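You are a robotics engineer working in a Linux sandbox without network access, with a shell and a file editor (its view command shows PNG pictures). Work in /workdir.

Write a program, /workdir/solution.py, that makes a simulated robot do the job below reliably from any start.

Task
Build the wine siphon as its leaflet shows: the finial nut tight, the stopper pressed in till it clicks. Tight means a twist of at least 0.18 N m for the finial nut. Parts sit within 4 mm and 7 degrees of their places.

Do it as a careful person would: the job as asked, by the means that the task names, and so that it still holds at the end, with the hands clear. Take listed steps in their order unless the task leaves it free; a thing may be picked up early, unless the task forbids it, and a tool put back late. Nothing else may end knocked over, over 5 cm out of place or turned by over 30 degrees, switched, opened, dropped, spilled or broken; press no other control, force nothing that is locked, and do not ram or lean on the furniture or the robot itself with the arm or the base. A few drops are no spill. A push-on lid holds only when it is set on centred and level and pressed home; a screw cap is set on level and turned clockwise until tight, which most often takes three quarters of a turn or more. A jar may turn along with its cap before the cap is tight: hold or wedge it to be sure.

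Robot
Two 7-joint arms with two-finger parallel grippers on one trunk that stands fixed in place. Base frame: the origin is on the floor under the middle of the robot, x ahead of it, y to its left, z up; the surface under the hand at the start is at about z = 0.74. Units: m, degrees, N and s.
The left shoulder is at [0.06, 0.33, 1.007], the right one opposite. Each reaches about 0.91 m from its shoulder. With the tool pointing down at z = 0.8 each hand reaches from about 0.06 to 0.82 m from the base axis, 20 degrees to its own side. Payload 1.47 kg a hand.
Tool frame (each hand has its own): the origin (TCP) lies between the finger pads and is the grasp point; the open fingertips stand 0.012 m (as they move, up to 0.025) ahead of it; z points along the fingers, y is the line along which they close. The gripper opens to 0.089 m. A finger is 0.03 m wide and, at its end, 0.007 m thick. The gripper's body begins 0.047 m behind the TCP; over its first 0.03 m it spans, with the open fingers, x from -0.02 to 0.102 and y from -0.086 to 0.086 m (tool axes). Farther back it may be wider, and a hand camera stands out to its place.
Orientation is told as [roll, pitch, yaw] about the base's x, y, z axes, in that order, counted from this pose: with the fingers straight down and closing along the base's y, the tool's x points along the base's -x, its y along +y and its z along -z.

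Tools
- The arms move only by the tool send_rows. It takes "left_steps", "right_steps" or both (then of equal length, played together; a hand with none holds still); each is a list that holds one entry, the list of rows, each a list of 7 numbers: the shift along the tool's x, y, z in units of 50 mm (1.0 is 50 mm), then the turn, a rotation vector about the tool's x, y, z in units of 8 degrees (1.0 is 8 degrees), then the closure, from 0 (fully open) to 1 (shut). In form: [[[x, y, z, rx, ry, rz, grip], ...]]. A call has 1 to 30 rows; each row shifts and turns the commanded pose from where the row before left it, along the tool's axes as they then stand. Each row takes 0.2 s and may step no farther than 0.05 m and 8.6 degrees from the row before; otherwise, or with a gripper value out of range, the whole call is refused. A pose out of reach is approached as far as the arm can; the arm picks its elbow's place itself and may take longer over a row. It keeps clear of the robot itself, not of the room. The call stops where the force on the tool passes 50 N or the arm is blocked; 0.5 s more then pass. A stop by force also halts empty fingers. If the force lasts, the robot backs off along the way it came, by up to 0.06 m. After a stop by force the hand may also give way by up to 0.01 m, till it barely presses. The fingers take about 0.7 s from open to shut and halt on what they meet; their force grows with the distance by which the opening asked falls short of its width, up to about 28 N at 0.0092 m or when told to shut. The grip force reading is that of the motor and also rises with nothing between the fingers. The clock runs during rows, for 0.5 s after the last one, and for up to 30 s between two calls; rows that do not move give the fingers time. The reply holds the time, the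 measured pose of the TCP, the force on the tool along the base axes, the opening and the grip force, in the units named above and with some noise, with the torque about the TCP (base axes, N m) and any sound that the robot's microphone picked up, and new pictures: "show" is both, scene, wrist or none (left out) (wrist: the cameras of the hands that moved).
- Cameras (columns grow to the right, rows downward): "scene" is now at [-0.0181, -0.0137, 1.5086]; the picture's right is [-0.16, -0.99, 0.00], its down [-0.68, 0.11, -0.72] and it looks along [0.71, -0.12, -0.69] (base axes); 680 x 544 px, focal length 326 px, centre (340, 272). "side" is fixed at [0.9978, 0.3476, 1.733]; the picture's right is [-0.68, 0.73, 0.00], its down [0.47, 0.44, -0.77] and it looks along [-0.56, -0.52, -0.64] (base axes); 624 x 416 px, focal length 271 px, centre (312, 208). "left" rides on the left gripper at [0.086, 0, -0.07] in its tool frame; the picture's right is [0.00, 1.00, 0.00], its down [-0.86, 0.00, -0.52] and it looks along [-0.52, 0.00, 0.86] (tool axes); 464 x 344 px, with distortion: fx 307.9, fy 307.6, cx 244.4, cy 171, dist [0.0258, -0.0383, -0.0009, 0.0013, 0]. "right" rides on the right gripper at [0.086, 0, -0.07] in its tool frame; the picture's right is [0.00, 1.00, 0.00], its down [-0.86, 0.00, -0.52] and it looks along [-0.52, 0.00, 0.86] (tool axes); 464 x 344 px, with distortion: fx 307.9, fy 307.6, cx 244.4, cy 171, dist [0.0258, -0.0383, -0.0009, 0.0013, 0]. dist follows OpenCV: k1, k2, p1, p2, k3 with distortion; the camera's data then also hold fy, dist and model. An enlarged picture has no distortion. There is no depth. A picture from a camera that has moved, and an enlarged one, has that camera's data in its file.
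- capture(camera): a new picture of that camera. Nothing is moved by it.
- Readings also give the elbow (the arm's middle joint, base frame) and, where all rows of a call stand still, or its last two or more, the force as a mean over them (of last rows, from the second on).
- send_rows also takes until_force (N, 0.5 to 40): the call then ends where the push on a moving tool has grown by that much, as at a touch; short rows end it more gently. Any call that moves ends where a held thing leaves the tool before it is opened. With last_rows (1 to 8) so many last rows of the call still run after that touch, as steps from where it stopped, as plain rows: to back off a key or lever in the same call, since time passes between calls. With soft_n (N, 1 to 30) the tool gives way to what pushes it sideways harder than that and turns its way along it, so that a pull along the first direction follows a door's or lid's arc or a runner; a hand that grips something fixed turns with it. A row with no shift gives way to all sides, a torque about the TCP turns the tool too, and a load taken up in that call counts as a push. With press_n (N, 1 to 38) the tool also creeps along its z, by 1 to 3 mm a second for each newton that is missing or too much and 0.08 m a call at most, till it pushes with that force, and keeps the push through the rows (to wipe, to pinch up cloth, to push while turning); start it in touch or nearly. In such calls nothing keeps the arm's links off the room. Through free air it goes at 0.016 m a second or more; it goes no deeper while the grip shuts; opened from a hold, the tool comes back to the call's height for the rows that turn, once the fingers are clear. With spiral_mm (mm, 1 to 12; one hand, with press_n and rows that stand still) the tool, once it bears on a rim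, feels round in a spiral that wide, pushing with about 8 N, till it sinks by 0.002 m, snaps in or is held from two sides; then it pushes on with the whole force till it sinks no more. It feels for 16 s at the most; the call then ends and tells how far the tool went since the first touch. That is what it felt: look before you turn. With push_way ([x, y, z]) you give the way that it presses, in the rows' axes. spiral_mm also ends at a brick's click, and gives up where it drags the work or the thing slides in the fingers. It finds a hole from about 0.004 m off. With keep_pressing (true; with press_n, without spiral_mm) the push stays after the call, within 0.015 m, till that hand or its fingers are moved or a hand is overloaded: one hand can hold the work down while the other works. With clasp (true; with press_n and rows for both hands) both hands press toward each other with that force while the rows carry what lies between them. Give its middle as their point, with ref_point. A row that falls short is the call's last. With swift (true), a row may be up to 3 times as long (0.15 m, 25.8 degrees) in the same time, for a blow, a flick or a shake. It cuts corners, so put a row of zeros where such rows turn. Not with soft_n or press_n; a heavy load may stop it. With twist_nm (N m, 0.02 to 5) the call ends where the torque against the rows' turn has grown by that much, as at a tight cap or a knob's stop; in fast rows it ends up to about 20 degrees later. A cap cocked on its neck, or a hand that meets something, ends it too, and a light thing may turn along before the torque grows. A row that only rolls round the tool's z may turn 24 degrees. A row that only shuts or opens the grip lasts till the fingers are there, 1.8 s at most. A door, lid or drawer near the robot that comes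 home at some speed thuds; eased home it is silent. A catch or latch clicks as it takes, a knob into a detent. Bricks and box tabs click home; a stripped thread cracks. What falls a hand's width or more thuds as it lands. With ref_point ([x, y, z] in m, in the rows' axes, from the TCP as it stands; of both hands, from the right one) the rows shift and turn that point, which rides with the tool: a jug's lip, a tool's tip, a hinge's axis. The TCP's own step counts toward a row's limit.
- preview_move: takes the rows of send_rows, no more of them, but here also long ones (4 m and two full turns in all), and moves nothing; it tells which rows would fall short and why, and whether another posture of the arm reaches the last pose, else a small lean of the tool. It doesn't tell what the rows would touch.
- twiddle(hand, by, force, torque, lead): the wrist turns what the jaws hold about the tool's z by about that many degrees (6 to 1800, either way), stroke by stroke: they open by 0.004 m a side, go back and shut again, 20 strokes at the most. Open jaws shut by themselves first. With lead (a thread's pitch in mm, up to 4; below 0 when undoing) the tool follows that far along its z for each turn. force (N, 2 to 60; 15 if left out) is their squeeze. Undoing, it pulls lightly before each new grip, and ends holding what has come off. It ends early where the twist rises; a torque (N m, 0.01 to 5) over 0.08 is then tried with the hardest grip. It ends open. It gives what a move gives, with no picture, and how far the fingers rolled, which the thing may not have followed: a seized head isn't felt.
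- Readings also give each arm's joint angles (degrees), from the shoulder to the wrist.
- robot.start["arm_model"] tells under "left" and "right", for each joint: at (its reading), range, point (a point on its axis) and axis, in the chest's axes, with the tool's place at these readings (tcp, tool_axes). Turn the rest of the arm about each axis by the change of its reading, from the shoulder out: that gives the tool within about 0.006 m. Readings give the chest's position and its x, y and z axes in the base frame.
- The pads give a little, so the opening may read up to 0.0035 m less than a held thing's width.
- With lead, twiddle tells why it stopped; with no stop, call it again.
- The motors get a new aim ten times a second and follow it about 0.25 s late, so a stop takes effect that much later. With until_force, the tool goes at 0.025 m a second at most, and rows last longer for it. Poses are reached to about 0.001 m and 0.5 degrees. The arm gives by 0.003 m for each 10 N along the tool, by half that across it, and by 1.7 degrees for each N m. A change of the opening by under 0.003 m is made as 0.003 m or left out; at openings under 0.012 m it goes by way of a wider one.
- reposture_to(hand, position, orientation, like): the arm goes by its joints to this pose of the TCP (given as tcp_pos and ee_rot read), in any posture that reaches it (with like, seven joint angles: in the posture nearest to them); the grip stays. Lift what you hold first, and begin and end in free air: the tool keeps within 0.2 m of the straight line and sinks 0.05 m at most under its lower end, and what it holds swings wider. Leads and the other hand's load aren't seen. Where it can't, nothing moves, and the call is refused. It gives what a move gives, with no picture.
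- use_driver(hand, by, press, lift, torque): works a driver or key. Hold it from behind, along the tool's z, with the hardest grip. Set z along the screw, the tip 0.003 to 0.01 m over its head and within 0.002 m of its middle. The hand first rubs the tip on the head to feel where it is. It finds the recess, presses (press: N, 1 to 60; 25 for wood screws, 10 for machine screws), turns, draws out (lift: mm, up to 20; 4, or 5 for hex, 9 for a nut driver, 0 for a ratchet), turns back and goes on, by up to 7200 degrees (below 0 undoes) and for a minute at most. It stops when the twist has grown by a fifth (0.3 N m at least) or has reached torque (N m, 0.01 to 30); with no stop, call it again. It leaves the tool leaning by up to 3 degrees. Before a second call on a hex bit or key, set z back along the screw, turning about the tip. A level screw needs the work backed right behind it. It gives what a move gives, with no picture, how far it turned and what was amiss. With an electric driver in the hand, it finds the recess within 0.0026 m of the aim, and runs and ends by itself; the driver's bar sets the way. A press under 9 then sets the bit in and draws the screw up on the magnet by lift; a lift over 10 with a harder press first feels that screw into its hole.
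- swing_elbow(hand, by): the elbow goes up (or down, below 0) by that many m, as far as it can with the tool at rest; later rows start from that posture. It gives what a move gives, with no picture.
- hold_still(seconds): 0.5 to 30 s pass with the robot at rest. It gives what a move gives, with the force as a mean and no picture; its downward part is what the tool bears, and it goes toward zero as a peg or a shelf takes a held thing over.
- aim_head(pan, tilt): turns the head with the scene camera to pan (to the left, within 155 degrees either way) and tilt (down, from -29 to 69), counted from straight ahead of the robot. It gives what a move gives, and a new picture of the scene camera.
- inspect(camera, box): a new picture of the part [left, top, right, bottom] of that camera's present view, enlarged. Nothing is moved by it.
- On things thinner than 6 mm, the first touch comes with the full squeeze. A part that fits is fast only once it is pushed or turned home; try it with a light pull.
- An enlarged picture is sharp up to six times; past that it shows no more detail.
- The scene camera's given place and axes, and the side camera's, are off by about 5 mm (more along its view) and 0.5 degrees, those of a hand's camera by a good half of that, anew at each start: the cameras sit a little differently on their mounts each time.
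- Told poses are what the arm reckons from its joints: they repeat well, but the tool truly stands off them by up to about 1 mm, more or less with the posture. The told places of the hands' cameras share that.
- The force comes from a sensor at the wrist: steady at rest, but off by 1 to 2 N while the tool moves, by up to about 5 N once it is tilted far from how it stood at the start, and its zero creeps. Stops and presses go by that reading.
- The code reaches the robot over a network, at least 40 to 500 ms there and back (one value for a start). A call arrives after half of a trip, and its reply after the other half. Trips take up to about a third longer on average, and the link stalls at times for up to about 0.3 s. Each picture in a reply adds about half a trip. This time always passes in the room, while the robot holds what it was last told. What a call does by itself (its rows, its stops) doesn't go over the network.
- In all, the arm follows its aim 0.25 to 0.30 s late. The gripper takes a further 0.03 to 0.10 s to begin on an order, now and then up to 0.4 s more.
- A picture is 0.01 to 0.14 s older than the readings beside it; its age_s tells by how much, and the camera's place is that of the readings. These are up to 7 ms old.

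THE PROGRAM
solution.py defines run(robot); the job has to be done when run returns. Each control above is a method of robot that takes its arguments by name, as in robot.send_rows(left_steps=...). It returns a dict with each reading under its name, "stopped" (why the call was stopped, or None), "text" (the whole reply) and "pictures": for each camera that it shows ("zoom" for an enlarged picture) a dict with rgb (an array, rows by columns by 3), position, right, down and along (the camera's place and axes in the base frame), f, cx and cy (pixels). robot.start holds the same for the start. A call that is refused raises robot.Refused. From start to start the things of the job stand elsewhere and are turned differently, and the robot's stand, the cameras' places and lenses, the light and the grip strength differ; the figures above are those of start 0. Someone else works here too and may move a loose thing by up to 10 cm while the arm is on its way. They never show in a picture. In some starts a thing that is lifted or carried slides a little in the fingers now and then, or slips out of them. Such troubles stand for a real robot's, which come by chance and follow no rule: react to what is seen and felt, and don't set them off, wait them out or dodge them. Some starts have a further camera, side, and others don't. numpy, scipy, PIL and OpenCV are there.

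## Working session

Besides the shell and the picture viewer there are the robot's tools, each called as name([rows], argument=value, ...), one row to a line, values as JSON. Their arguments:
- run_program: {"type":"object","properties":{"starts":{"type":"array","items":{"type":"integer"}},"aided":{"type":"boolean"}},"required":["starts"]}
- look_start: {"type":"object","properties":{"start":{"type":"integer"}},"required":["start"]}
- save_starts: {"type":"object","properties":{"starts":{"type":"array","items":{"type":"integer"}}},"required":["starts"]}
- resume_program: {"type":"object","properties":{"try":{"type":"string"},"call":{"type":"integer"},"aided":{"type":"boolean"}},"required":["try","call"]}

Start 0 reads:
time: 0.0
left_tcp_pos: [0.447, 0.1195, 1.0014]
left_ee_rot: [0.2, 0.2, -0.2]
left_wrist_force: [0.0, 0.0, 0.0]
left_torque: [0.0, 0.0, 0.0]
left_finger_gap: 0.0888
left_gripper_force: 0.1
left_joint angles: [40.7, -6.6, -11.5, 118.3, -1.5, 68.5, -150.4]
left_elbow: [0.0798, 0.3269, 1.3039]
right_tcp_pos: [0.4397, -0.2539, 1.0903]
right_ee_rot: [0.0, 0.0, 0.1]
right_wrist_force: [0.0, 0.0, 0.0]
right_torque: [0.0, 0.0, 0.0]
right_finger_gap: 0.0888
right_gripper_force: 0.1
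right_joint angles: [85.7, -37.1, -52.8, 112.8, -28.7, 91.6, -141.6]
right_elbow: [0.0909, -0.4839, 1.2601]
chest position: [0.0, -0.0001, 1.007]
chest axes: [[1.0, 0.0004, 0.0], [-0.0004, 1.0, 0.0], [0.0, 0.0, 1.0]]
head pan, tilt: [-9.3, 43.6]
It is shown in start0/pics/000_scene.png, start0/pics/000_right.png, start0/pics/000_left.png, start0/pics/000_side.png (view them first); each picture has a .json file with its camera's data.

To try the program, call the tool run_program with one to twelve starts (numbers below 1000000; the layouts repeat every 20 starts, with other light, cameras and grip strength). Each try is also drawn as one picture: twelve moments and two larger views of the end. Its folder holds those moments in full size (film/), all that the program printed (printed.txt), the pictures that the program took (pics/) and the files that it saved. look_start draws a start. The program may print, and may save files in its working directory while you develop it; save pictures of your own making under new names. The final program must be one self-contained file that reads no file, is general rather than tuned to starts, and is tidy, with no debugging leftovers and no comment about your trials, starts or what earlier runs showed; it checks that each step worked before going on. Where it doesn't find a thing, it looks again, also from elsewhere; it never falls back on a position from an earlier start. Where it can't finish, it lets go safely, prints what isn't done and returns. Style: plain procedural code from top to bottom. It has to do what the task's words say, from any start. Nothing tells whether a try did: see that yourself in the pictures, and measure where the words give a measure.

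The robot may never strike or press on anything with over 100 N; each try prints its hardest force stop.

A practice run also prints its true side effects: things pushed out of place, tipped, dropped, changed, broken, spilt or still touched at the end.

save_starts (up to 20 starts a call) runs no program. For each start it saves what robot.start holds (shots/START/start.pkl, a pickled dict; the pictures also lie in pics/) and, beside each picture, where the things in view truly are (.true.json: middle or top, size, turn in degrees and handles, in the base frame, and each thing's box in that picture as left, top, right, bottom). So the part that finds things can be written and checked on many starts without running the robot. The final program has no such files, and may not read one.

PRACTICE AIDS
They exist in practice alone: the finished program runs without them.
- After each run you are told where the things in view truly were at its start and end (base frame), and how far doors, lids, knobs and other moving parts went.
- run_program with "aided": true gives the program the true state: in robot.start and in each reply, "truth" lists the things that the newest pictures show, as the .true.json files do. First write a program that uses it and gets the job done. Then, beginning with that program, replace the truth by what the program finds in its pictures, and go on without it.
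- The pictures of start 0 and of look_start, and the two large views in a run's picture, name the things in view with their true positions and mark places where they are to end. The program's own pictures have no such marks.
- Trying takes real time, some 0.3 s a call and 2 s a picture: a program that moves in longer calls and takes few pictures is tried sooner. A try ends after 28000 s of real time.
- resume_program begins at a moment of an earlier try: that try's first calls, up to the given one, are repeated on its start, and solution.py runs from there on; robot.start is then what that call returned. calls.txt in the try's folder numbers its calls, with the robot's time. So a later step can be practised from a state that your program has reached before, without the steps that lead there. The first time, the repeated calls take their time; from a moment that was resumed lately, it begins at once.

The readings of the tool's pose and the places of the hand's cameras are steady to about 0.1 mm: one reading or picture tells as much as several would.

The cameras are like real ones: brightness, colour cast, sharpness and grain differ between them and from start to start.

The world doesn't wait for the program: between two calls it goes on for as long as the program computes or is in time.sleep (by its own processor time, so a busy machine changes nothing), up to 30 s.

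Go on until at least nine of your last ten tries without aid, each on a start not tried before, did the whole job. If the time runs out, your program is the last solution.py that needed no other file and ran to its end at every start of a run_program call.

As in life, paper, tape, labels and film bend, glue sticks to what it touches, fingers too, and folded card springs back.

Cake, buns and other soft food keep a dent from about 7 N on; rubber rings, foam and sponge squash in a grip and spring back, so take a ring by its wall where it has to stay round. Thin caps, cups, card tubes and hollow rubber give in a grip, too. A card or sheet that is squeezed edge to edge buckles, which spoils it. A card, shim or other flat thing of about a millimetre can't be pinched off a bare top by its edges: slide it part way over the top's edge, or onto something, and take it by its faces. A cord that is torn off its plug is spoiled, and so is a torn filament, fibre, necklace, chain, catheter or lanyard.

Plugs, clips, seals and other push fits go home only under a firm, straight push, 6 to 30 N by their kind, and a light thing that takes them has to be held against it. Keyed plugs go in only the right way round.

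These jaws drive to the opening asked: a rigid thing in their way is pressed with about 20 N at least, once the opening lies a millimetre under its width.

```bash
cd /workdir; ls -laR . | head -50; for f in start0/pics/*.json; do echo $f; cat $f; echo; done; nproc; free -g; python3 -c "import cv2, scipy, numpy, sys; print(cv2.__version__, scipy.__version__, numpy.__version__, sys.version)"; pip list 2>/dev/null
```

```text
.:
total 16
drwxr-xr-x  4 agent agent 4096 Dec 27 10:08 .
drwxr-xr-x 22 root  root  4096 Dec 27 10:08 ..
drwxr-xr-x  2 agent agent 4096 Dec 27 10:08 pics
drwxr-xr-x  3 agent agent 4096 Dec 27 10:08 start0

./pics:
total 8
drwxr-xr-x 2 agent agent 4096 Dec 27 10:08 .
drwxr-xr-x 4 agent agent 4096 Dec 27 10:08 ..

./start0:
total 12
drwxr-xr-x 3 agent agent 4096 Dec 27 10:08 .
drwxr-xr-x 4 agent agent 4096 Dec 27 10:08 ..
drwxr-xr-x 2 agent agent 4096 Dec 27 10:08 pics

./start0/pics:
total 1508
drwxr-xr-x 2 agent agent   4096 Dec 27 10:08 .
drwxr-xr-x 3 agent agent   4096 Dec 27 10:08 ..
-rw-r--r-- 1 agent agent    274 Jan  1  1970 000_left.json
-rw-r--r-- 1 agent agent 217851 Jan  1  1970 000_left.png
-rw-r--r-- 1 agent agent    275 Jan  1  1970 000_right.json
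-rw-r--r-- 1 agent agent 201653 Jan  1  1970 000_right.png
-rw-r--r-- 1 agent agent    200 Jan  1  1970 000_scene.json
-rw-r--r-- 1 agent agent 595028 Jan  1  1970 000_scene.png
-rw-r--r-- 1 agent agent    197 Jan  1  1970 000_side.json
-rw-r--r-- 1 agent agent 494016 Jan  1  1970 000_side.png
start0/pics/000_left.json
{"position": [0.3614, 0.1196, 1.0716], "right": [0.0024, 1.0, 0.0042], "down": [0.8571, -0.0043, 0.5152], "along": [0.5152, 0.0024, -0.8571], "f": 307.9, "cx": 244.4, "cy": 171.0, "fy": 307.6, "dist": [0.0258, -0.0383, -0.0009, 0.0013, 0], "model": "radial", "age_s": 0.031}
start0/pics/000_right.json
{"position": [0.3537, -0.254, 1.1591], "right": [-0.0016, 1.0, -0.0001], "down": [0.8555, 0.0013, 0.5179], "along": [0.5179, 0.0008, -0.8555], "f": 307.9, "cx": 244.4, "cy": 171.0, "fy": 307.6, "dist": [0.0258, -0.0383, -0.0009, 0.0013, 0], "model": "radial", "age_s": 0.038}
start0/pics/000_scene.json
{"position": [-0.0181, -0.0137, 1.5086], "right": [-0.1608, -0.987, 0.0], "down": [-0.6809, 0.1109, -0.7239], "along": [0.7145, -0.1164, -0.6899], "f": 326.0, "cx": 340.0, "cy": 272.0, "age_s": 0.044}
start0/pics/000_side.json
{"position": [0.9978, 0.3476, 1.733], "right": [-0.6812, 0.7321, 0.0], "down": [0.4703, 0.4376, -0.7664], "along": [-0.5611, -0.5221, -0.6424], "f": 270.8, "cx": 312.0, "cy": 208.0, "age_s": 0.092}
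2
               total        used        free      shared  buff/cache   available
Mem:               3           0           3           0           0           3
Swap:              0           0           0
4.12.0 1.16.1 2.3.5 3.13.15 (main, Aug  5 2026, 12:25:43) [GCC 15.3.0]
```

View /workdir/start0/pics/000_scene.png

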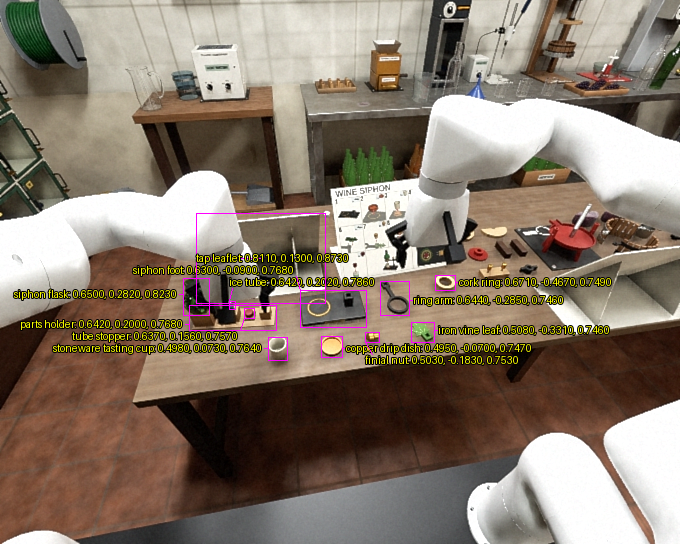

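View /workdir/start0/pics/000_right.png

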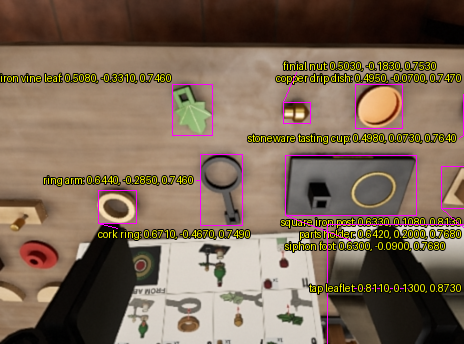

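View /workdir/start0/pics/000_left.png

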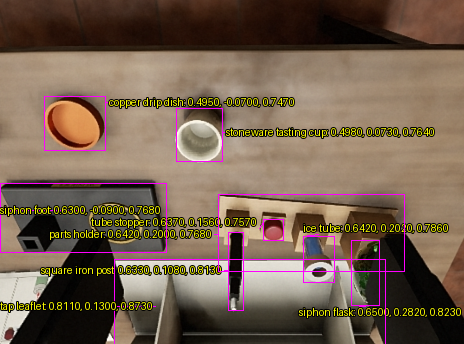

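View /workdir/start0/pics/000_side.png

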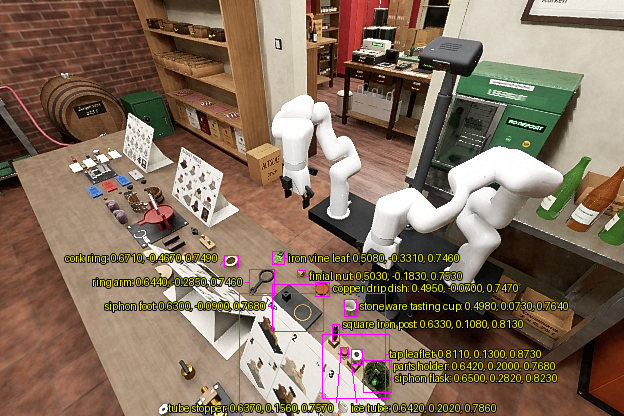

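save_starts(starts=[0,1,2,3,4,5,6,7,8,9,10,11,12,13,14,15,16,17,18,19])

```text
shots/0: start.pkl, pics/000_scene.true.json, pics/000_right.true.json, pics/000_left.true.json, pics/000_side.true.json
shots/1: start.pkl, pics/000_scene.true.json, pics/000_right.true.json, pics/000_left.true.json, pics/000_side.true.json
shots/2: start.pkl, pics/000_scene.true.json, pics/000_right.true.json, pics/000_left.true.json, pics/000_side.true.json
shots/3: start.pkl, pics/000_scene.true.json, pics/000_right.true.json, pics/000_left.true.json, pics/000_side.true.json
shots/4: start.pkl, pics/000_scene.true.json, pics/000_right.true.json, pics/000_left.true.json, pics/000_side.true.json
shots/5: start.pkl, pics/000_scene.true.json, pics/000_right.true.json, pics/000_left.true.json, pics/000_side.true.json
shots/6: start.pkl, pics/000_scene.true.json, pics/000_right.true.json, pics/000_left.true.json, pics/000_side.true.json
shots/7: start.pkl, pics/000_scene.true.json, pics/000_right.true.json, pics/000_left.true.json, pics/000_side.true.json
shots/8: start.pkl, pics/000_scene.true.json, pics/000_right.true.json, pics/000_left.true.json, pics/000_side.true.json
shots/9: start.pkl, pics/000_scene.true.json, pics/000_right.true.json, pics/000_left.true.json, pics/000_side.true.json
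shots/10: start.pkl, pics/000_scene.true.json, pics/000_right.true.json, pics/000_left.true.json, pics/000_side.true.json
shots/11: start.pkl, pics/000_scene.true.json, pics/000_right.true.json, pics/000_left.true.json, pics/000_side.true.json
shots/12: start.pkl, pics/000_scene.true.json, pics/000_right.true.json, pics/000_left.true.json, pics/000_side.true.json
shots/13: start.pkl, pics/000_scene.true.json, pics/000_right.true.json, pics/000_left.true.json, pics/000_side.true.json
shots/14: start.pkl, pics/000_scene.true.json, pics/000_right.true.json, pics/000_left.true.json, pics/000_side.true.json
shots/15: start.pkl, pics/000_scene.true.json, pics/000_right.true.json, pics/000_left.true.json, pics/000_side.true.json
shots/16: start.pkl, pics/000_scene.true.json, pics/000_right.true.json, pics/000_left.true.json, pics/000_side.true.json
shots/17: start.pkl, pics/000_scene.true.json, pics/000_right.true.json, pics/000_left.true.json, pics/000_side.true.json
shots/18: start.pkl, pics/000_scene.true.json, pics/000_right.true.json, pics/000_left.true.json, pics/000_side.true.json
shots/19: start.pkl, pics/000_scene.true.json, pics/000_right.true.json, pics/000_left.true.json, pics/000_side.true.json
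```

```bash
cd /workdir; ls -R shots/0; cat shots/0/pics/000_scene.true.json; echo; python3 -c "
import pickle
d=pickle.load(open('shots/0/start.pkl','rb'))
for k,v in d.items():
    if k=='pictures':
        for c,p in v.items(): print(c,{a:(b if a!='rgb' else b.shape) for a,b in p.items()})
    else: print(k,':',v)
"
```

```text
shots/0:
pics
start.pkl

shots/0/pics:
000_left.json
000_left.png
000_left.true.json
000_right.json
000_right.png
000_right.true.json
000_scene.json
000_scene.png
000_scene.true.json
000_side.json
000_side.png
000_side.true.json
{"time_s": 0.0, "things": [{"name": "copper drip dish", "centre": [0.495, -0.07, 0.747], "size": [0.058, 0.058, 0.014], "yaw": -24.0, "tilt": 0, "foot_top_z": [0.74, 0.754], "box": [321, 336, 342, 357]}, {"name": "stoneware tasting cup", "centre": [0.498, 0.073, 0.764], "size": [0.046, 0.046, 0.048], "yaw": 38.0, "tilt": 0, "foot_top_z": [0.74, 0.788], "box": [268, 337, 287, 360]}, {"name": "square iron post", "centre": [0.633, 0.108, 0.813], "size": [0.014, 0.014, 0.135], "yaw": -96.0, "tilt": 0, "foot_top_z": [0.745, 0.88]}, {"name": "ring arm", "centre": [0.644, -0.285, 0.746], "size": [0.135, 0.066, 0.012], "yaw": 11.0, "tilt": 0, "foot_top_z": [0.74, 0.752], "box": [380, 281, 409, 315]}, {"name": "iron vine leaf", "centre": [0.508, -0.331, 0.746], "size": [0.074, 0.054, 0.012], "yaw": 18.0, "tilt": 0, "foot_top_z": [0.74, 0.752], "box": [411, 322, 434, 342]}, {"name": "cork ring", "centre": [0.671, -0.467, 0.749], "size": [0.06, 0.06, 0.018], "yaw": -94.0, "tilt": 0, "foot_top_z": [0.74, 0.758], "box": [435, 275, 455, 290]}, {"name": "siphon flask", "centre": [0.65, 0.282, 0.823], "size": [0.08, 0.076, 0.154], "yaw": 84.0, "tilt": 0, "foot_top_z": [0.746, 0.9], "box": [183, 278, 209, 315]}, {"name": "ice tube", "centre":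 [0.642, 0.202, 0.786], "size": [0.032, 0.03, 0.082], "yaw": 84.0, "tilt": 0, "foot_top_z": [0.745, 0.827], "box": [229, 301, 235, 309]}, {"name": "finial nut", "centre": [0.503, -0.183, 0.753], "size": [0.027, 0.027, 0.035], "yaw": -90.0, "tilt": 90, "foot_top_z": [0.74, 0.767], "box": [365, 332, 379, 342]}, {"name": "tube stopper", "centre": [0.637, 0.156, 0.757], "size": [0.026, 0.026, 0.025], "yaw": 84.0, "tilt": 0, "foot_top_z": [0.745, 0.77], "box": [244, 308, 254, 318]}, {"name": "parts holder", "centre": [0.642, 0.2, 0.768], "size": [0.235, 0.07, 0.056], "yaw": -96.0, "tilt": 0, "foot_top_z": [0.74, 0.796], "box": [189, 305, 276, 330]}, {"name": "siphon foot", "centre": [0.63, -0.09, 0.768], "size": [0.19, 0.11, 0.056], "yaw": -90.0, "tilt": 0, "foot_top_z": [0.74, 0.796], "box": [300, 290, 366, 327]}, {"name": "tap leaflet", "centre": [0.811, 0.13, 0.873], "size": [0.42, 0.193, 0.265], "yaw": 90.0, "tilt": 0, "foot_top_z": [0.74, 1.005], "box": [196, 213, 325, 303]}]}
stopped : None
text : time: 0.0
left_tcp_pos: [0.447, 0.1195, 1.0014]
left_ee_rot: [0.2, 0.2, -0.2]
left_wrist_force: [0.0, 0.0, 0.0]
left_torque: [0.0, 0.0, 0.0]
left_finger_gap: 0.0888
left_gripper_force: 0.1
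left_joint angles: [40.7, -6.6, -11.5, 118.3, -1.5, 68.5, -150.4]
left_elbow: [0.0798, 0.3269, 1.3039]
right_tcp_pos: [0.4397, -0.2539, 1.0903]
right_ee_rot: [0.0, 0.0, 0.1]
right_wrist_force: [0.0, 0.0, 0.0]
right_torque: [0.0, 0.0, 0.0]
right_finger_gap: 0.0888
right_gripper_force: 0.1
right_joint angles: [85.7, -37.1, -52.8, 112.8, -28.7, 91.6, -141.6]
right_elbow: [0.0909, -0.4839, 1.2601]
chest position: [0.0, -0.0001, 1.007]
chest axes: [[1.0, 0.0004, 0.0], [-0.0004, 1.0, 0.0], [0.0, 0.0, 1.0]]
head pan, tilt: [-9.3, 43.6]
time : 0.0
left_tcp_pos : [0.447, 0.1195, 1.0014]
left_ee_rot : [0.2, 0.2, -0.2]
left_wrist_force : [0.0, 0.0, 0.0]
left_torque : [0.0, 0.0, 0.0]
left_finger_gap : 0.0888
left_gripper_force : 0.1
left_joint angles : [40.7, -6.6, -11.5, 118.3, -1.5, 68.5, -150.4]
left_elbow : [0.0798, 0.3269, 1.3039]
right_tcp_pos : [0.4397, -0.2539, 1.0903]
right_ee_rot : [0.0, 0.0, 0.1]
right_wrist_force : [0.0, 0.0, 0.0]
right_torque : [0.0, 0.0, 0.0]
right_finger_gap : 0.0888
right_gripper_force : 0.1
right_joint angles : [85.7, -37.1, -52.8, 112.8, -28.7, 91.6, -141.6]
right_elbow : [0.0909, -0.4839, 1.2601]
chest position : [0.0, -0.0001, 1.007]
chest axes : [[1.0, 0.0004, 0.0], [-0.0004, 1.0, 0.0], [0.0, 0.0, 1.0]]
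head pan, tilt : [-9.3, 43.6]
scene {'position': array([-0.0181, -0.0137,  1.5086]), 'right': array([-0.1608, -0.987 ,  0.    ]), 'down': array([-0.6809,  0.1109, -0.7239]), 'along': array([ 0.7145, -0.1164, -0.6899]), 'f': 326.0, 'cx': 340.0, 'cy': 272.0, 'age_s': 0.044, 'rgb': (544, 680, 3)}
right {'position': array([ 0.3537, -0.254 ,  1.1591]), 'right': array([-1.6e-03,  1.0e+00, -1.0e-04]), 'down': array([0.8555, 0.0013, 0.5179]), 'along': array([ 5.179e-01,  8.000e-04, -8.555e-01]), 'f': 307.9, 'cx': 244.4, 'cy': 171.0, 'fy': 307.6, 'dist': array([ 0.0258, -0.0383, -0.0009,  0.0013,  0.    ]), 'model': 'radial', 'age_s': 0.038, 'rgb': (344, 464, 3)}
left {'position': array([0.3614, 0.1196, 1.0716]), 'right': array([0.0024, 1.    , 0.0042]), 'down': array([ 0.8571, -0.0043,  0.5152]), 'along': array([ 0.5152,  0.0024, -0.8571]), 'f': 307.9, 'cx': 244.4, 'cy': 171.0, 'fy': 307.6, 'dist': array([ 0.0258, -0.0383, -0.0009,  0.0013,  0.    ]), 'model': 'radial', 'age_s': 0.031, 'rgb': (344, 464, 3)}
side {'position': array([0.9978, 0.3476, 1.733 ]), 'right': array([-0.6812,  0.7321,  0.    ]), 'down': array([ 0.4703,  0.4376, -0.7664]), 'along': array([-0.5611, -0.5221, -0.6424]), 'f': 270.8, 'cx': 312.0, 'cy': 208.0, 'age_s': 0.092, 'rgb': (416, 624, 3)}
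arm_model : {'left': {'at': [40.71, -6.61, -11.54, 118.28, -1.54, 68.47, -150.37], 'range': [[-175.0, 175.0], [-116.0, 118.0], [-175.0, 175.0], [-3.0, 181.0], [-175.0, 175.0], [-95.0, 178.0], [-175.0, 175.0]], 'point': [[0.06, 0.33, 0.0], [0.06, 0.33, 0.0], [0.0345, 0.352, 0.2911], [0.08, 0.3266, 0.297], [0.382, 0.1561, 0.2417], [0.382, 0.1561, 0.2417], [0.4476, 0.1187, 0.1443]], 'axis': [[0.0, 0.0, -1.0], [0.6522, 0.758, 0.0], [0.0872, -0.075, -0.9934], [0.4884, 0.8723, -0.023], [-0.8059, 0.461, 0.3714], [0.4972, 0.8676, 0.0019], [0.0033, -0.0041, 1.0]], 'slides': [False, False, False, False, False, False, False], 'tcp': [0.4471, 0.1193, -0.0055], 'tool_axes': [[-1.0, 0.0032, 0.0033], [0.0032, 1.0, 0.004], [-0.0033, 0.0041, -1.0]]}, 'right': {'at': [85.71, -37.08, -52.77, 112.81, -28.71, 91.56, -141.56], 'range': [[-175.0, 175.0], [-116.0, 118.0], [-175.0, 175.0], [-3.0, 181.0], [-175.0, 175.0], [-95.0, 178.0], [-175.0, 175.0]], 'point': [[0.06, -0.33, 0.0], [0.06, -0.33, 0.0], [0.0468, -0.5062, 0.2337], [0.0904, -0.484, 0.2529], [0.3801, -0.3013, 0.3301], [0.3801, -0.3013, 0.3301], [0.4396, -0.254, 0.2331]], 'axis': [[0.0, 0.0, 1.0], [-0.9972, 0.0748, 0.0], [-0.0451, -0.6013, 0.7978], [-0.5559, 0.6786, 0.4801], [0.7826, 0.6219, 0.0271], [-0.6222, 0.7829, -0.0001], [-0.0001, -0.0002, -1.0]], 'slides': [False, False, False, False, False, False, False], 'tcp': [0.4396, -0.2541, 0.0833], 'tool_axes': [[-1.0, -0.0007, 0.0001], [-0.0007, 1.0, -0.0002], [-0.0001, -0.0002, -1.0]]}}
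```

```bash
cd /workdir; python3 -c "
from PIL import Image
ims=[Image.open(f'shots/{i}/pics/000_scene.png') for i in range(20)]
for k in range(0,20,4):
    W=Image.new('RGB',(680*2,544*2))
    for j in range(4): W.paste(ims[k+j],((j%2)*680,(j//2)*544))
    W.save(f'/tmp/m{k}.png')
"
```

```text
(no output)
```

View /tmp/m0.png

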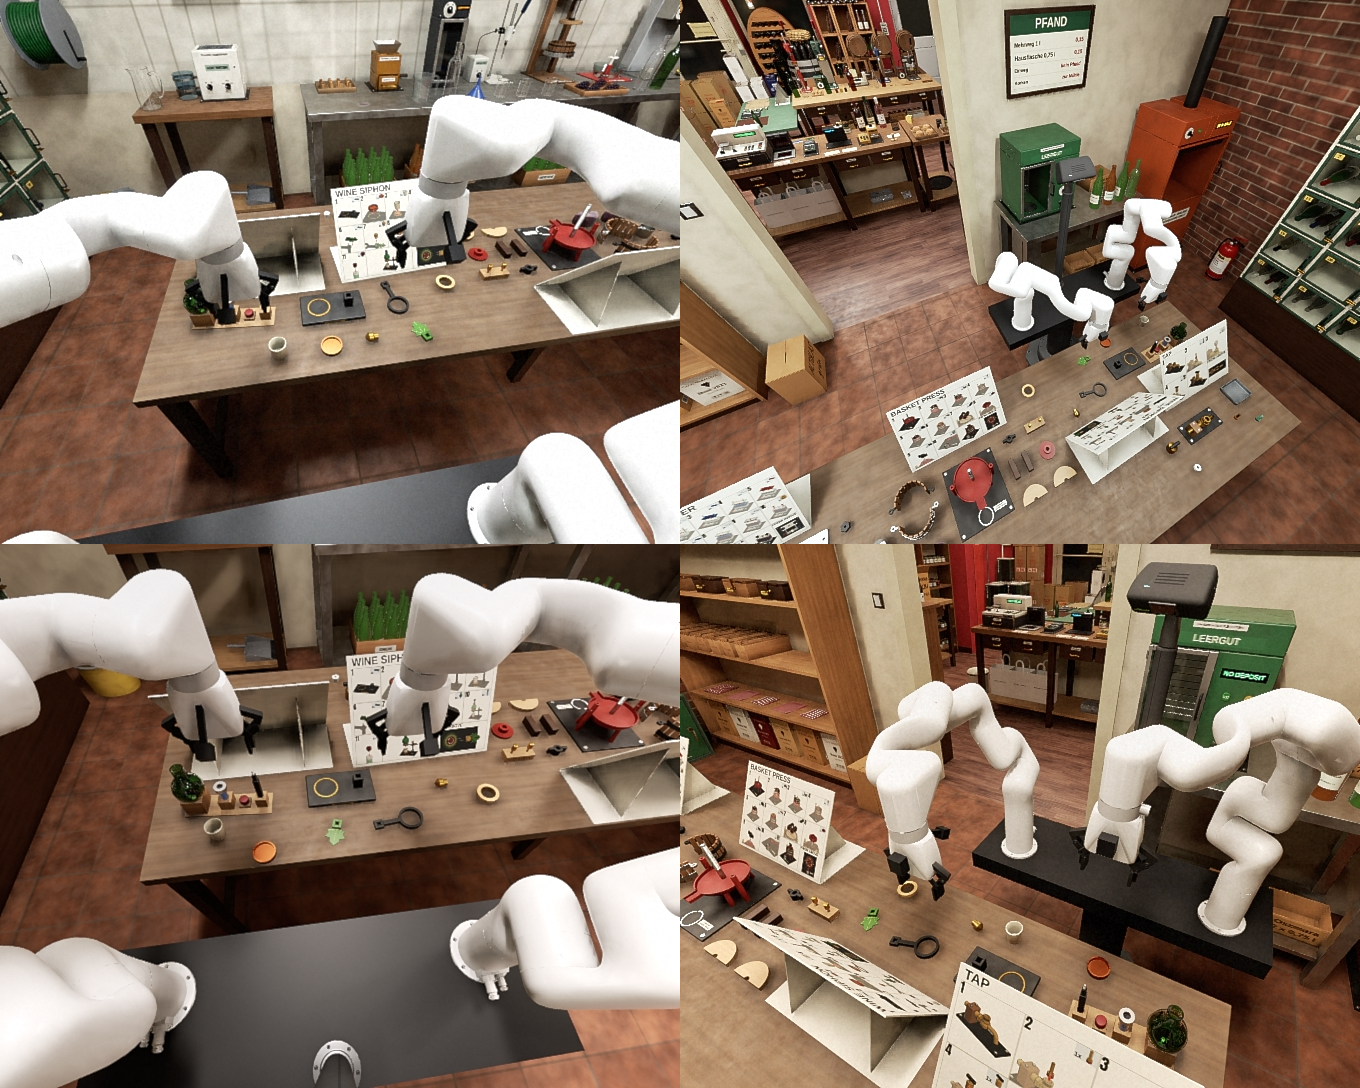

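```bash
cd /workdir; python3 -c "
import json,glob,pickle
for i in range(20):
    T={}
    for f in glob.glob(f'shots/{i}/pics/*.true.json'):
        for t in json.load(open(f))['things']: T[t['name']]=t
    d=pickle.load(open(f'shots/{i}/start.pkl','rb'))
    print('==',i,d['left_tcp_pos'],d['right_tcp_pos'],d['head pan, tilt'],d['chest position'],list(d['pictures']))
    if i<20:
      print('   ','; '.join(f\"{n.split()[-1] if n!='cork ring' else 'cork'} {t['centre'][0]:.3f},{t['centre'][1]:.3f},{t['centre'][2]:.3f} y{t['yaw']:.0f}\"+(f\" t{t['tilt']}\" if t['tilt'] else '') for n,t in sorted(T.items())))
"
```

```text
== 0 [0.447, 0.1195, 1.0014] [0.4397, -0.2539, 1.0903] [-9.3, 43.6] [0.0, -0.0001, 1.007] ['scene', 'right', 'left', 'side']
    dish 0.495,-0.070,0.747 y-24; cork 0.671,-0.467,0.749 y-94; nut 0.503,-0.183,0.753 y-90 t90; tube 0.642,0.202,0.786 y84; leaf 0.508,-0.331,0.746 y18; holder 0.642,0.200,0.768 y-96; arm 0.644,-0.285,0.746 y11; flask 0.650,0.282,0.823 y84; foot 0.630,-0.090,0.768 y-90; post 0.633,0.108,0.813 y-96; cup 0.498,0.073,0.764 y38; leaflet 0.811,0.130,0.873 y90; stopper 0.637,0.156,0.757 y84Traceback (most recent call last):
  File "<string>", line 8, in <module>
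    print('==',i,d['left_tcp_pos'],d['right_tcp_pos'],d['head pan, tilt'],d['chest position'],list(d['pictures']))
                                                      ~^^^^^^^^^^^^^^^^^^
KeyError: 'head pan, tilt'
```

```bash
cd /workdir; python3 -c "
import json,glob,pickle,numpy as np
for i in range(20):
    T={}
    for f in glob.glob(f'shots/{i}/pics/*.true.json'):
        for t in json.load(open(f))['things']: T[t['name']]=t
    d=pickle.load(open(f'shots/{i}/start.pkl','rb'))
    print('==',i,d['left_tcp_pos'],d['left_ee_rot'],d['right_tcp_pos'],d['right_ee_rot'],d.get('head pan, tilt'),d.get('chest position'))
    print('    cams',{c:(p['rgb'].shape[:2],p['f'],list(map(float,p['position'])) if c in('scene','side') else '', 'dist' in p) for c,p in d['pictures'].items()})
    print('   ','; '.join(f\"{n.split()[-1] if n!='cork ring' else 'cork'} {t['centre'][0]:.3f},{t['centre'][1]:.3f},{t['centre'][2]:.3f} y{t['yaw']:.0f}\"+(f\" t{t['tilt']}\" if t['tilt'] else '') for n,t in sorted(T.items())))
"
```

```text
== 0 [0.447, 0.1195, 1.0014] [0.2, 0.2, -0.2] [0.4397, -0.2539, 1.0903] [0.0, 0.0, 0.1] [-9.3, 43.6] [0.0, -0.0001, 1.007]
    cams {'scene': ((544, 680), 326.0, [-0.0181, -0.0137, 1.5086], False), 'right': ((344, 464), 307.9, '', True), 'left': ((344, 464), 307.9, '', True), 'side': ((416, 624), 270.8, [0.9978, 0.3476, 1.733], False)}
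    dish 0.495,-0.070,0.747 y-24; cork 0.671,-0.467,0.749 y-94; nut 0.503,-0.183,0.753 y-90 t90; tube 0.642,0.202,0.786 y84; leaf 0.508,-0.331,0.746 y18; holder 0.642,0.200,0.768 y-96; arm 0.644,-0.285,0.746 y11; flask 0.650,0.282,0.823 y84; foot 0.630,-0.090,0.768 y-90; post 0.633,0.108,0.813 y-96; cup 0.498,0.073,0.764 y38; leaflet 0.811,0.130,0.873 y90; stopper 0.637,0.156,0.757 y84
== 1 [0.4372, 0.1515, 1.0409] [0.0, 0.0, 0.1] [0.4597, -0.1822, 0.9893] [0.0, 0.0, 0.0] None [0.0002, -0.0, 1.007]
    cams {'scene': ((544, 680), 312.7, [1.0082, -0.8311, 2.2128], False), 'right': ((344, 464), 307.9, '', True), 'left': ((344, 464), 307.9, '', True), 'side': ((416, 624), 284.6, [-2.6481, -2.3099, 2.2127], False)}
    dish 0.387,0.002,0.747 y103; cork 0.436,-0.497,0.749 y156; nut 0.629,-0.352,0.753 y172 t90; tube 0.552,0.252,0.786 y92; leaf 0.422,-0.166,0.746 y-92; holder 0.553,0.249,0.768 y-88; arm 0.578,-0.220,0.746 y-100; flask 0.550,0.332,0.823 y92; foot 0.530,0.010,0.768 y-90; leaflet 0.781,-0.240,0.873 y-88; post 0.555,0.157,0.813 y-88; cup 0.384,0.266,0.764 y-7; leaflet 0.711,0.230,0.873 y90; stopper 0.554,0.205,0.757 y92
== 2 [0.4393, 0.1469, 1.0345] [0.0, 0.0, 0.2] [0.414, -0.2071, 1.022] [-0.3, 0.0, -0.1] [-7.6, 57.3] [0.0001, 0.0001, 1.0069]
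    cams {'scene': ((544, 680), 327.2, [-0.0311, -0.0096, 1.4898], False), 'right': ((344, 464), 307.9, '', True), 'left': ((344, 464), 307.9, '', True), 'side': ((416, 624), 501.6, [0.8956, 1.0091, 1.5795], False)}
    dish 0.354,0.126,0.747 y99; cork 0.454,-0.498,0.749 y151; nut 0.508,-0.378,0.753 y-90 t90; tube 0.517,0.223,0.786 y85; leaf 0.389,-0.059,0.746 y163; holder 0.517,0.221,0.768 y-95; arm 0.403,-0.231,0.746 y96; flask 0.524,0.303,0.823 y85; foot 0.530,-0.090,0.768 y-90; leaflet 0.707,-0.348,0.873 y-88; post 0.510,0.129,0.813 y-95; cup 0.424,0.245,0.764 y48; leaflet 0.711,0.130,0.873 y90; stopper 0.514,0.176,0.757 y85
== 3 [0.3886, 0.0492, 1.0907] [0.0, 0.0, 0.0] [0.5476, -0.3133, 1.0145] [0.0, -0.1, -0.1] None [-0.0, 0.0, 1.0072]
    cams {'scene': ((544, 680), 385.2, [0.9681, 0.1599, 1.6394], False), 'right': ((344, 464), 307.9, '', True), 'left': ((344, 464), 307.9, '', True), 'side': ((416, 624), 571.5, [-0.3173, 1.6547, 1.7395], False)}
    pin 0.585,-0.670,0.769 y90; dish 0.381,0.071,0.747 y30; cork 0.407,-0.535,0.749 y-161; nut 0.421,-0.268,0.753 y-107 t90; tube 0.509,0.167,0.786 y96; leaf 0.543,-0.556,0.746 y26; holder 0.509,0.164,0.768 y-84; arm 0.548,-0.388,0.746 y-73; flask 0.501,0.246,0.823 y96; foot 0.530,-0.140,0.768 y-90; leaflet 0.739,-0.392,0.873 y-90; post 0.519,0.072,0.813 y-84; cup 0.402,-0.162,0.764 y94; leaflet 0.711,0.080,0.873 y90; stopper 0.514,0.120,0.757 y96
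== 4 [0.3812, 0.0896, 1.0695] [0.0, 0.1, 0.1] [0.4232, -0.1873, 1.0818] [0.0, -0.1, 0.1] [-4.1, 55.1] [0.0002, -0.0, 1.0071]
    cams {'scene': ((544, 680), 282.3, [-0.0282, -0.0053, 1.4926], False), 'right': ((344, 464), 307.9, '', True), 'left': ((344, 464), 307.9, '', True), 'side': ((416, 624), 406.3, [0.4991, 0.9188, 1.5195], False)}
    dish 0.415,0.240,0.747 y-102; cork 0.496,-0.280,0.749 y-49; nut 0.488,-0.411,0.753 y-80 t90; tube 0.540,0.216,0.786 y90; leaf 0.365,-0.385,0.746 y93; holder 0.540,0.213,0.768 y-90; arm 0.590,-0.491,0.746 y-57; flask 0.541,0.296,0.823 y90; foot 0.530,-0.090,0.768 y-90; post 0.540,0.121,0.813 y-90; cup 0.458,0.054,0.764 y-5; leaflet 0.711,0.130,0.873 y90; stopper 0.540,0.169,0.757 y90
== 5 [0.4078, 0.219, 1.0279] [0.0, 0.0, 0.1] [0.4373, -0.1517, 1.0469] [0.0, 0.0, 0.0] None [0.0001, -0.0001, 1.007]
    cams {'scene': ((544, 680), 692.0, [0.9309, 1.0909, 1.5596], False), 'right': ((344, 464), 307.9, '', True), 'left': ((344, 464), 307.9, '', True), 'side': ((416, 624), 571.5, [0.021, 1.6805, 1.5598], False)}
    dish 0.537,0.154,0.747 y-25; cork 0.582,-0.523,0.749 y50; nut 0.548,-0.398,0.753 y-71 t90; tube 0.696,0.147,0.786 y91; leaf 0.571,0.061,0.746 y166; holder 0.696,0.144,0.768 y-89; arm 0.615,-0.289,0.746 y-84; flask 0.695,0.227,0.823 y91; foot 0.680,-0.090,0.768 y-90; post 0.698,0.052,0.813 y-89; cup 0.534,0.268,0.764 y179; stopper 0.697,0.100,0.757 y91
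== 6 [0.4773, 0.6335, 1.0415] [0.0, 0.0, 0.0] [0.3824, -0.2612, 1.0911] [-0.1, -0.2, -0.1] [3.0, 35.8] [-0.0, 0.0001, 1.007]
    cams {'scene': ((544, 680), 290.6, [-0.0116, 0.0047, 1.5205], False), 'right': ((344, 464), 307.9, '', True), 'left': ((344, 464), 307.9, '', True), 'side': ((416, 624), 338.8, [1.1916, 0.4059, 1.7174], False)}
    dish 0.564,-0.093,0.747 y139; cork 0.741,-0.278,0.749 y-59; nut 0.645,-0.379,0.753 y23 t90; tube 0.678,0.200,0.786 y82; leaf 0.587,-0.281,0.746 y91; arm 0.710,-0.474,0.746 y-24; flask 0.688,0.279,0.823 y82; post 0.665,0.106,0.813 y-98; cup 0.546,0.088,0.764 y-152; stopper 0.672,0.154,0.757 y82
== 7 [0.3723, 0.2748, 1.0876] [0.0, 0.0, 0.0] [0.4544, -0.0861, 1.0362] [0.0, 0.0, 0.1] None [-0.0, 0.0, 1.007]
    cams {'scene': ((544, 680), 471.5, [1.2779, -0.6898, 2.3369], False), 'right': ((344, 464), 307.9, '', True), 'left': ((344, 464), 307.9, '', True), 'side': ((416, 624), 381.9, [-2.9188, -2.5239, 2.3369], False)}
    dish 0.364,0.183,0.747 y178; cork 0.336,-0.033,0.749 y-18; nut 0.369,-0.219,0.753 y63 t90; tube 0.479,0.351,0.786 y95; leaf 0.369,-0.336,0.746 y34; holder 0.479,0.349,0.768 y-85; arm 0.478,-0.161,0.746 y-114; flask 0.472,0.431,0.823 y95; foot 0.480,0.060,0.768 y-90; leaflet 0.681,-0.188,0.873 y-89; post 0.488,0.257,0.813 y-85; cup 0.372,0.431,0.764 y-46; leaflet 0.661,0.280,0.873 y90; stopper 0.483,0.305,0.757 y95
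== 8 [0.4519, 0.1, 1.0025] [0.0, -0.1, 0.0] [0.4417, -0.2509, 1.0487] [0.0, 0.0, 0.1] [-11.9, 53.8] [-0.0001, -0.0, 1.007]
    cams {'scene': ((544, 680), 300.5, [-0.0282, -0.0156, 1.4943], False), 'right': ((344, 464), 307.9, '', True), 'left': ((344, 464), 307.9, '', True), 'side': ((416, 624), 364.8, [0.6788, 0.7719, 1.5287], False)}
    dish 0.475,0.184,0.747 y78; cork 0.428,-0.430,0.749 y-114; nut 0.427,-0.293,0.753 y-79 t90; tube 0.601,0.169,0.786 y87; leaf 0.452,-0.559,0.746 y106; holder 0.601,0.166,0.768 y-93; arm 0.549,-0.323,0.746 y-70; flask 0.605,0.249,0.823 y87; foot 0.580,-0.090,0.768 y-90; leaflet 0.799,-0.347,0.873 y-92; post 0.596,0.074,0.813 y-93; cup 0.461,0.001,0.764 y-71; leaflet 0.761,0.130,0.873 y90; stopper 0.599,0.122,0.757 y87
== 9 [0.4121, 0.2115, 1.0449] [0.0, -0.1, 0.0] [0.4249, -0.1834, 1.0755] [0.0, 0.0, 0.0] [-1.3, 46.3] [-0.0001, 0.0001, 1.0071]
    cams {'scene': ((544, 680), 353.6, [-0.0193, -0.0019, 1.5047], False), 'right': ((344, 464), 307.9, '', True), 'left': ((344, 464), 307.9, '', True), 'side': ((416, 624), 340.1, [0.8875, 0.5793, 1.4534], False)}
    dish 0.521,0.071,0.747 y114; cork 0.496,-0.416,0.749 y-141; nut 0.636,-0.196,0.753 y-15 t90; tube 0.583,0.269,0.786 y112; leaf 0.493,-0.118,0.746 y39; holder 0.584,0.266,0.768 y-68; arm 0.614,-0.316,0.746 y-82; flask 0.554,0.343,0.823 y112; foot 0.630,-0.040,0.768 y-90; post 0.618,0.180,0.813 y-68; cup 0.495,-0.028,0.764 y-160; stopper 0.600,0.225,0.757 y112
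== 10 [0.4423, 0.1359, 1.0245] [0.0, 0.0, 0.0] [0.5403, -0.3569, 0.9855] [0.0, -0.1, 0.1] [-7.9, 57.3] [-0.0, 0.0, 1.0069]
    cams {'scene': ((544, 680), 313.1, [-0.031, -0.0099, 1.4898], False), 'right': ((344, 464), 307.9, '', True), 'left': ((344, 464), 307.9, '', True), 'side': ((416, 624), 323.2, [0.7891, 0.5096, 1.4658], False)}
    dish 0.366,-0.031,0.747 y85; cork 0.434,-0.472,0.749 y77; nut 0.512,-0.470,0.753 y-151 t90; tube 0.474,0.168,0.786 y84; leaf 0.350,-0.158,0.746 y-102; holder 0.474,0.165,0.768 y-96; block 0.535,-0.645,0.751 y90; arm 0.437,-0.318,0.746 y36; flask 0.483,0.247,0.823 y84; foot 0.480,-0.090,0.768 y-90; leaflet 0.679,-0.341,0.873 y-89; post 0.464,0.073,0.813 y-96; cup 0.379,0.297,0.764 y28; leaflet 0.661,0.130,0.873 y90; plate 0.645,-0.645,0.751 y90; stopper 0.469,0.121,0.757 y84
== 11 [0.4288, 0.175, 1.0587] [0.0, 0.0, 0.0] [0.4438, -0.1312, 1.0378] [0.0, 0.0, 0.0] [-6.0, 54.9] [-0.0002, 0.0001, 1.007]
    cams {'scene': ((544, 680), 274.3, [-0.0282, -0.0077, 1.4927], False), 'right': ((344, 464), 307.9, '', True), 'left': ((344, 464), 307.9, '', True), 'side': ((416, 624), 274.8, [1.0229, -0.0102, 1.8022], False)}
    dish 0.437,0.116,0.747 y-175; cork 0.480,-0.503,0.749 y-129; nut 0.430,-0.158,0.753 y67 t90; tube 0.543,0.165,0.786 y92; leaf 0.373,-0.012,0.746 y175; holder 0.543,0.162,0.768 y-88; arm 0.436,-0.296,0.746 y-97; flask 0.540,0.245,0.823 y92; foot 0.530,-0.090,0.768 y-90; post 0.546,0.070,0.813 y-88; cup 0.372,0.204,0.764 y-111; leaflet 0.711,0.130,0.873 y90; stopper 0.544,0.118,0.757 y92
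== 12 [0.4063, 0.2213, 1.0888] [0.0, 0.1, 0.1] [0.4493, -0.1096, 1.0118] [0.0, 0.0, 0.0] [-1.3, 50.3] [-0.0001, -0.0001, 1.0072]
    cams {'scene': ((544, 680), 297.7, [-0.023, -0.0018, 1.499], False), 'right': ((344, 464), 307.9, '', True), 'left': ((344, 464), 307.9, '', True), 'side': ((416, 624), 358.8, [0.8633, 0.6797, 1.4385], False)}
    dish 0.472,0.171,0.747 y105; cork 0.532,-0.458,0.749 y-159; nut 0.426,-0.316,0.753 y-158 t90; tube 0.604,0.270,0.786 y95; leaf 0.506,-0.155,0.746 y126; holder 0.604,0.268,0.768 y-85; arm 0.536,-0.323,0.746 y117; flask 0.598,0.350,0.823 y95; foot 0.580,0.010,0.768 y-90; leaflet 0.768,-0.241,0.873 y-90; post 0.612,0.176,0.813 y-85; cup 0.438,0.385,0.764 y104; stopper 0.608,0.224,0.757 y95
== 13 [0.4102, 0.2146, 1.0788] [0.0, 0.0, 0.1] [0.4297, -0.1715, 1.0397] [0.0, 0.0, 0.1] None [-0.0, 0.0002, 1.0071]
    cams {'scene': ((544, 680), 297.3, [0.7604, 0.3464, 2.2264], False), 'right': ((344, 464), 307.9, '', True), 'left': ((344, 464), 307.9, '', True), 'side': ((416, 624), 571.5, [-0.2633, -3.0913, 1.7529], False)}
    dish 0.517,-0.016,0.747 y-135; cork 0.497,-0.337,0.749 y166; nut 0.601,-0.182,0.753 y-174 t90; tube 0.656,0.240,0.786 y88; leaf 0.514,-0.200,0.746 y18; holder 0.656,0.238,0.768 y-92; arm 0.673,-0.293,0.746 y-61; flask 0.658,0.320,0.823 y88; foot 0.630,-0.040,0.768 y-90; post 0.653,0.145,0.813 y-92; cup 0.497,0.148,0.764 y-34; stopper 0.654,0.193,0.757 y88
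== 14 [0.3811, 0.262, 1.091] [0.0, 0.0, 0.0] [0.3736, -0.1177, 1.079] [0.0, 0.0, 0.0] None [0.0, -0.0001, 1.0072]
    cams {'scene': ((544, 680), 350.1, [0.9683, 0.3781, 1.7553], False), 'right': ((344, 464), 307.9, '', True), 'left': ((344, 464), 307.9, '', True), 'side': ((416, 624), 571.5, [-0.427, 1.5484, 1.5811], False)}
    dish 0.461,0.216,0.747 y92; cork 0.632,-0.369,0.749 y-119; nut 0.442,-0.363,0.753 y-45 t90; tube 0.594,0.295,0.786 y88; leaf 0.466,0.070,0.746 y98; holder 0.594,0.292,0.768 y-92; arm 0.520,-0.224,0.746 y-19; flask 0.596,0.375,0.823 y88; foot 0.580,0.060,0.768 y-90; post 0.591,0.200,0.813 y-92; cup 0.479,0.339,0.764 y-66; stopper 0.592,0.248,0.757 y88
== 15 [0.3706, 0.2769, 1.0909] [0.0, -0.1, 0.0] [0.4407, -0.1413, 1.0482] [0.0, 0.0, 0.0] None [0.0001, -0.0001, 1.007]
    cams {'scene': ((544, 680), 374.7, [1.1755, -0.2917, 1.7918], False), 'right': ((344, 464), 307.9, '', True), 'left': ((344, 464), 307.9, '', True), 'side': ((416, 624), 571.5, [-0.6342, -3.4001, 1.8798], False)}
    pin 0.585,-0.470,0.769 y90; dish 0.405,0.076,0.747 y-122; cork 0.434,-0.412,0.749 y-177; nut 0.439,-0.103,0.753 y-84 t90; tube 0.505,0.342,0.786 y76; leaf 0.384,-0.239,0.746 y172; holder 0.505,0.340,0.768 y-104; arm 0.539,-0.190,0.746 y83; flask 0.525,0.420,0.823 y76; foot 0.530,0.060,0.768 y-90; leaflet 0.748,-0.187,0.873 y-78; post 0.482,0.250,0.813 y-104; cup 0.383,0.193,0.764 y-143; leaflet 0.711,0.280,0.873 y90; stopper 0.494,0.297,0.757 y76
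== 16 [0.4616, 0.3305, 0.985] [0.0, 0.0, 0.1] [0.4608, -0.042, 1.0289] [0.0, 0.0, 0.1] None [-0.0002, -0.0001, 1.0069]
    cams {'scene': ((544, 680), 344.0, [1.0558, -0.433, 1.9545], False), 'right': ((344, 464), 307.9, '', True), 'left': ((344, 464), 307.9, '', True), 'side': ((416, 624), 333.1, [-3.2036, -2.1273, 1.7287], False)}
    dish 0.365,0.309,0.747 y-164; cork 0.405,-0.201,0.749 y-134; nut 0.326,-0.248,0.753 y46 t90; tube 0.483,0.242,0.786 y85; leaf 0.352,0.113,0.746 y-160; holder 0.482,0.240,0.768 y-95; arm 0.468,-0.331,0.746 y-158; dish 0.840,0.330,0.751 y90; flask 0.490,0.322,0.823 y85; foot 0.480,-0.040,0.768 y-90; leaflet 0.695,-0.277,0.873 y-101; post 0.474,0.148,0.813 y-95; cup 0.344,-0.078,0.764 y-164; leaflet 0.661,0.180,0.873 y90; stopper 0.479,0.195,0.757 y85
== 17 [0.3628, 0.1474, 1.0873] [0.0, 0.0, 0.0] [0.4362, -0.1544, 1.0368] [0.0, 0.0, 0.1] None [-0.0, -0.0001, 1.0069]
    cams {'scene': ((544, 680), 476.2, [1.3595, 0.0522, 2.028], False), 'right': ((344, 464), 307.9, '', True), 'left': ((344, 464), 307.9, '', True), 'side': ((416, 624), 571.5, [-0.0834, 1.3731, 1.2892], False)}
    dish 0.407,0.070,0.747 y99; cork 0.457,-0.520,0.749 y-35; nut 0.484,-0.168,0.753 y179 t90; tube 0.553,0.209,0.786 y76; leaf 0.447,-0.047,0.746 y-161; holder 0.552,0.207,0.768 y-104; arm 0.561,-0.294,0.746 y54; flask 0.572,0.287,0.823 y76; foot 0.580,-0.090,0.768 y-90; leaflet 0.785,-0.332,0.873 y-92; post 0.530,0.117,0.813 y-104; cup 0.436,0.168,0.764 y-171; stopper 0.542,0.164,0.757 y76
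== 18 [0.3988, 0.234, 1.0503] [0.1, 0.1, 0.0] [0.4424, -0.1351, 0.9836] [0.0, 0.0, 0.0] [3.6, 49.4] [0.0001, -0.0, 1.0068]
    cams {'scene': ((544, 680), 266.1, [-0.0223, 0.005, 1.5002], False), 'right': ((344, 464), 307.9, '', True), 'left': ((344, 464), 307.9, '', True), 'side': ((416, 624), 388.2, [1.3618, 0.4306, 1.8285], False)}
    dish 0.507,-0.020,0.747 y36; cork 0.615,-0.357,0.749 y39; nut 0.495,-0.157,0.753 y-96 t90; tube 0.610,0.306,0.786 y93; leaf 0.541,0.097,0.746 y-98; holder 0.611,0.303,0.768 y-87; arm 0.605,-0.218,0.746 y-124; flask 0.607,0.386,0.823 y93; foot 0.680,0.010,0.768 y-90; post 0.615,0.211,0.813 y-87; cup 0.512,0.402,0.764 y-108; stopper 0.613,0.259,0.757 y93
== 19 [0.426, 0.1803, 1.0826] [0.0, 0.0, 0.0] [0.4163, -0.2009, 1.0553] [0.0, -0.1, 0.2] [-3.1, 56.1] [-0.0, -0.0, 1.007]
    cams {'scene': ((544, 680), 302.3, [-0.0292, -0.0039, 1.4913], False), 'right': ((344, 464), 307.9, '', True), 'left': ((344, 464), 307.9, '', True), 'side': ((416, 624), 319.7, [1.1355, -0.2808, 1.7891], False)}
    dish 0.382,-0.051,0.747 y-32; cork 0.436,-0.456,0.749 y-21; nut 0.587,-0.361,0.753 y161 t90; tube 0.512,0.294,0.786 y86; leaf 0.398,-0.165,0.746 y106; holder 0.512,0.291,0.768 y-94; arm 0.470,-0.285,0.746 y179; flask 0.518,0.374,0.823 y86; foot 0.530,0.010,0.768 y-90; leaflet 0.754,-0.229,0.873 y-97; post 0.505,0.199,0.813 y-94; cup 0.405,0.109,0.764 y43; leaflet 0.711,0.230,0.873 y90; stopper 0.508,0.247,0.757 y86
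```

```bash
mkdir -p /workdir/dev; cd /workdir; cat > dev/lib0.py <<'EOF'
import numpy as np, cv2, math, pickle
from scipy.spatial.transform import Rotation as Rot
from PIL import Image
R0 = np.diag([-1.0, 1.0, -1.0])
S = {}
def rot_of(rpy): return Rot.from_euler('xyz', rpy, degrees=True).as_matrix() @ R0
def pose(h):
    r = S['r']; return np.array(r[h+'_tcp_pos']), rot_of(r[h+'_ee_rot'])
def rows_to(p0,Ra,p1,Rb,g,step=0.045,ang=8.0):
    rv = Rot.from_matrix(Ra.T@Rb).as_rotvec()
    n = max(1,math.ceil(np.linalg.norm(p1-p0)/step), math.ceil(np.degrees(np.linalg.norm(rv))/ang))
    rows=[]; R=Ra.copy()
    for i in range(n):
        d=R.T@(p1-p0)/n
        rows.append([*(d/0.05).tolist(),*(np.degrees(rv)/n/8).tolist(),g])
        R=R@Rot.from_rotvec(rv/n).as_matrix()
    return rows
def go(robot,h,p,R,g=0,step=0.045,**kw):
    p0,Ra=pose(h)
    rows=rows_to(p0,Ra,np.array(p,float),R,g,step)
    for i in range(0,len(rows),30):
        S['r']=robot.send_rows(**{h+'_steps':[rows[i:i+30]]},**kw)
    return S['r']
def save(pic,name):
    Image.fromarray(pic['rgb']).save(name+'.png')
    pickle.dump(pic,open(name+'.pkl','wb'))
EOF
cat dev/lib0.py > solution.py; cat >> solution.py <<'EOF'
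def run(robot):
    S['r']=robot.start
    r=go(robot,'right',[0.35,-0.55,1.05],R0)
    print(r['text'])
    r=go(robot,'left',[0.35,0.5,1.05],R0)
    r=robot.capture(camera='scene'); print(r['text']); print(r.keys())
    r=robot.inspect(camera='scene',box=[325,175,475,295]); print(r['text']); print({k:(v if k!='rgb' else v.shape) for k,v in r['pictures']['zoom'].items()})
    r=robot.inspect(camera='scene',box=[325,175,400,235])
    r=robot.inspect(camera='scene',box=[180,260,290,345])
    r=robot.inspect(camera='scene',box=[290,270,400,355])
    r=robot.inspect(camera='scene',box=[360,265,470,350])
EOF
```

```text
(no output)
```

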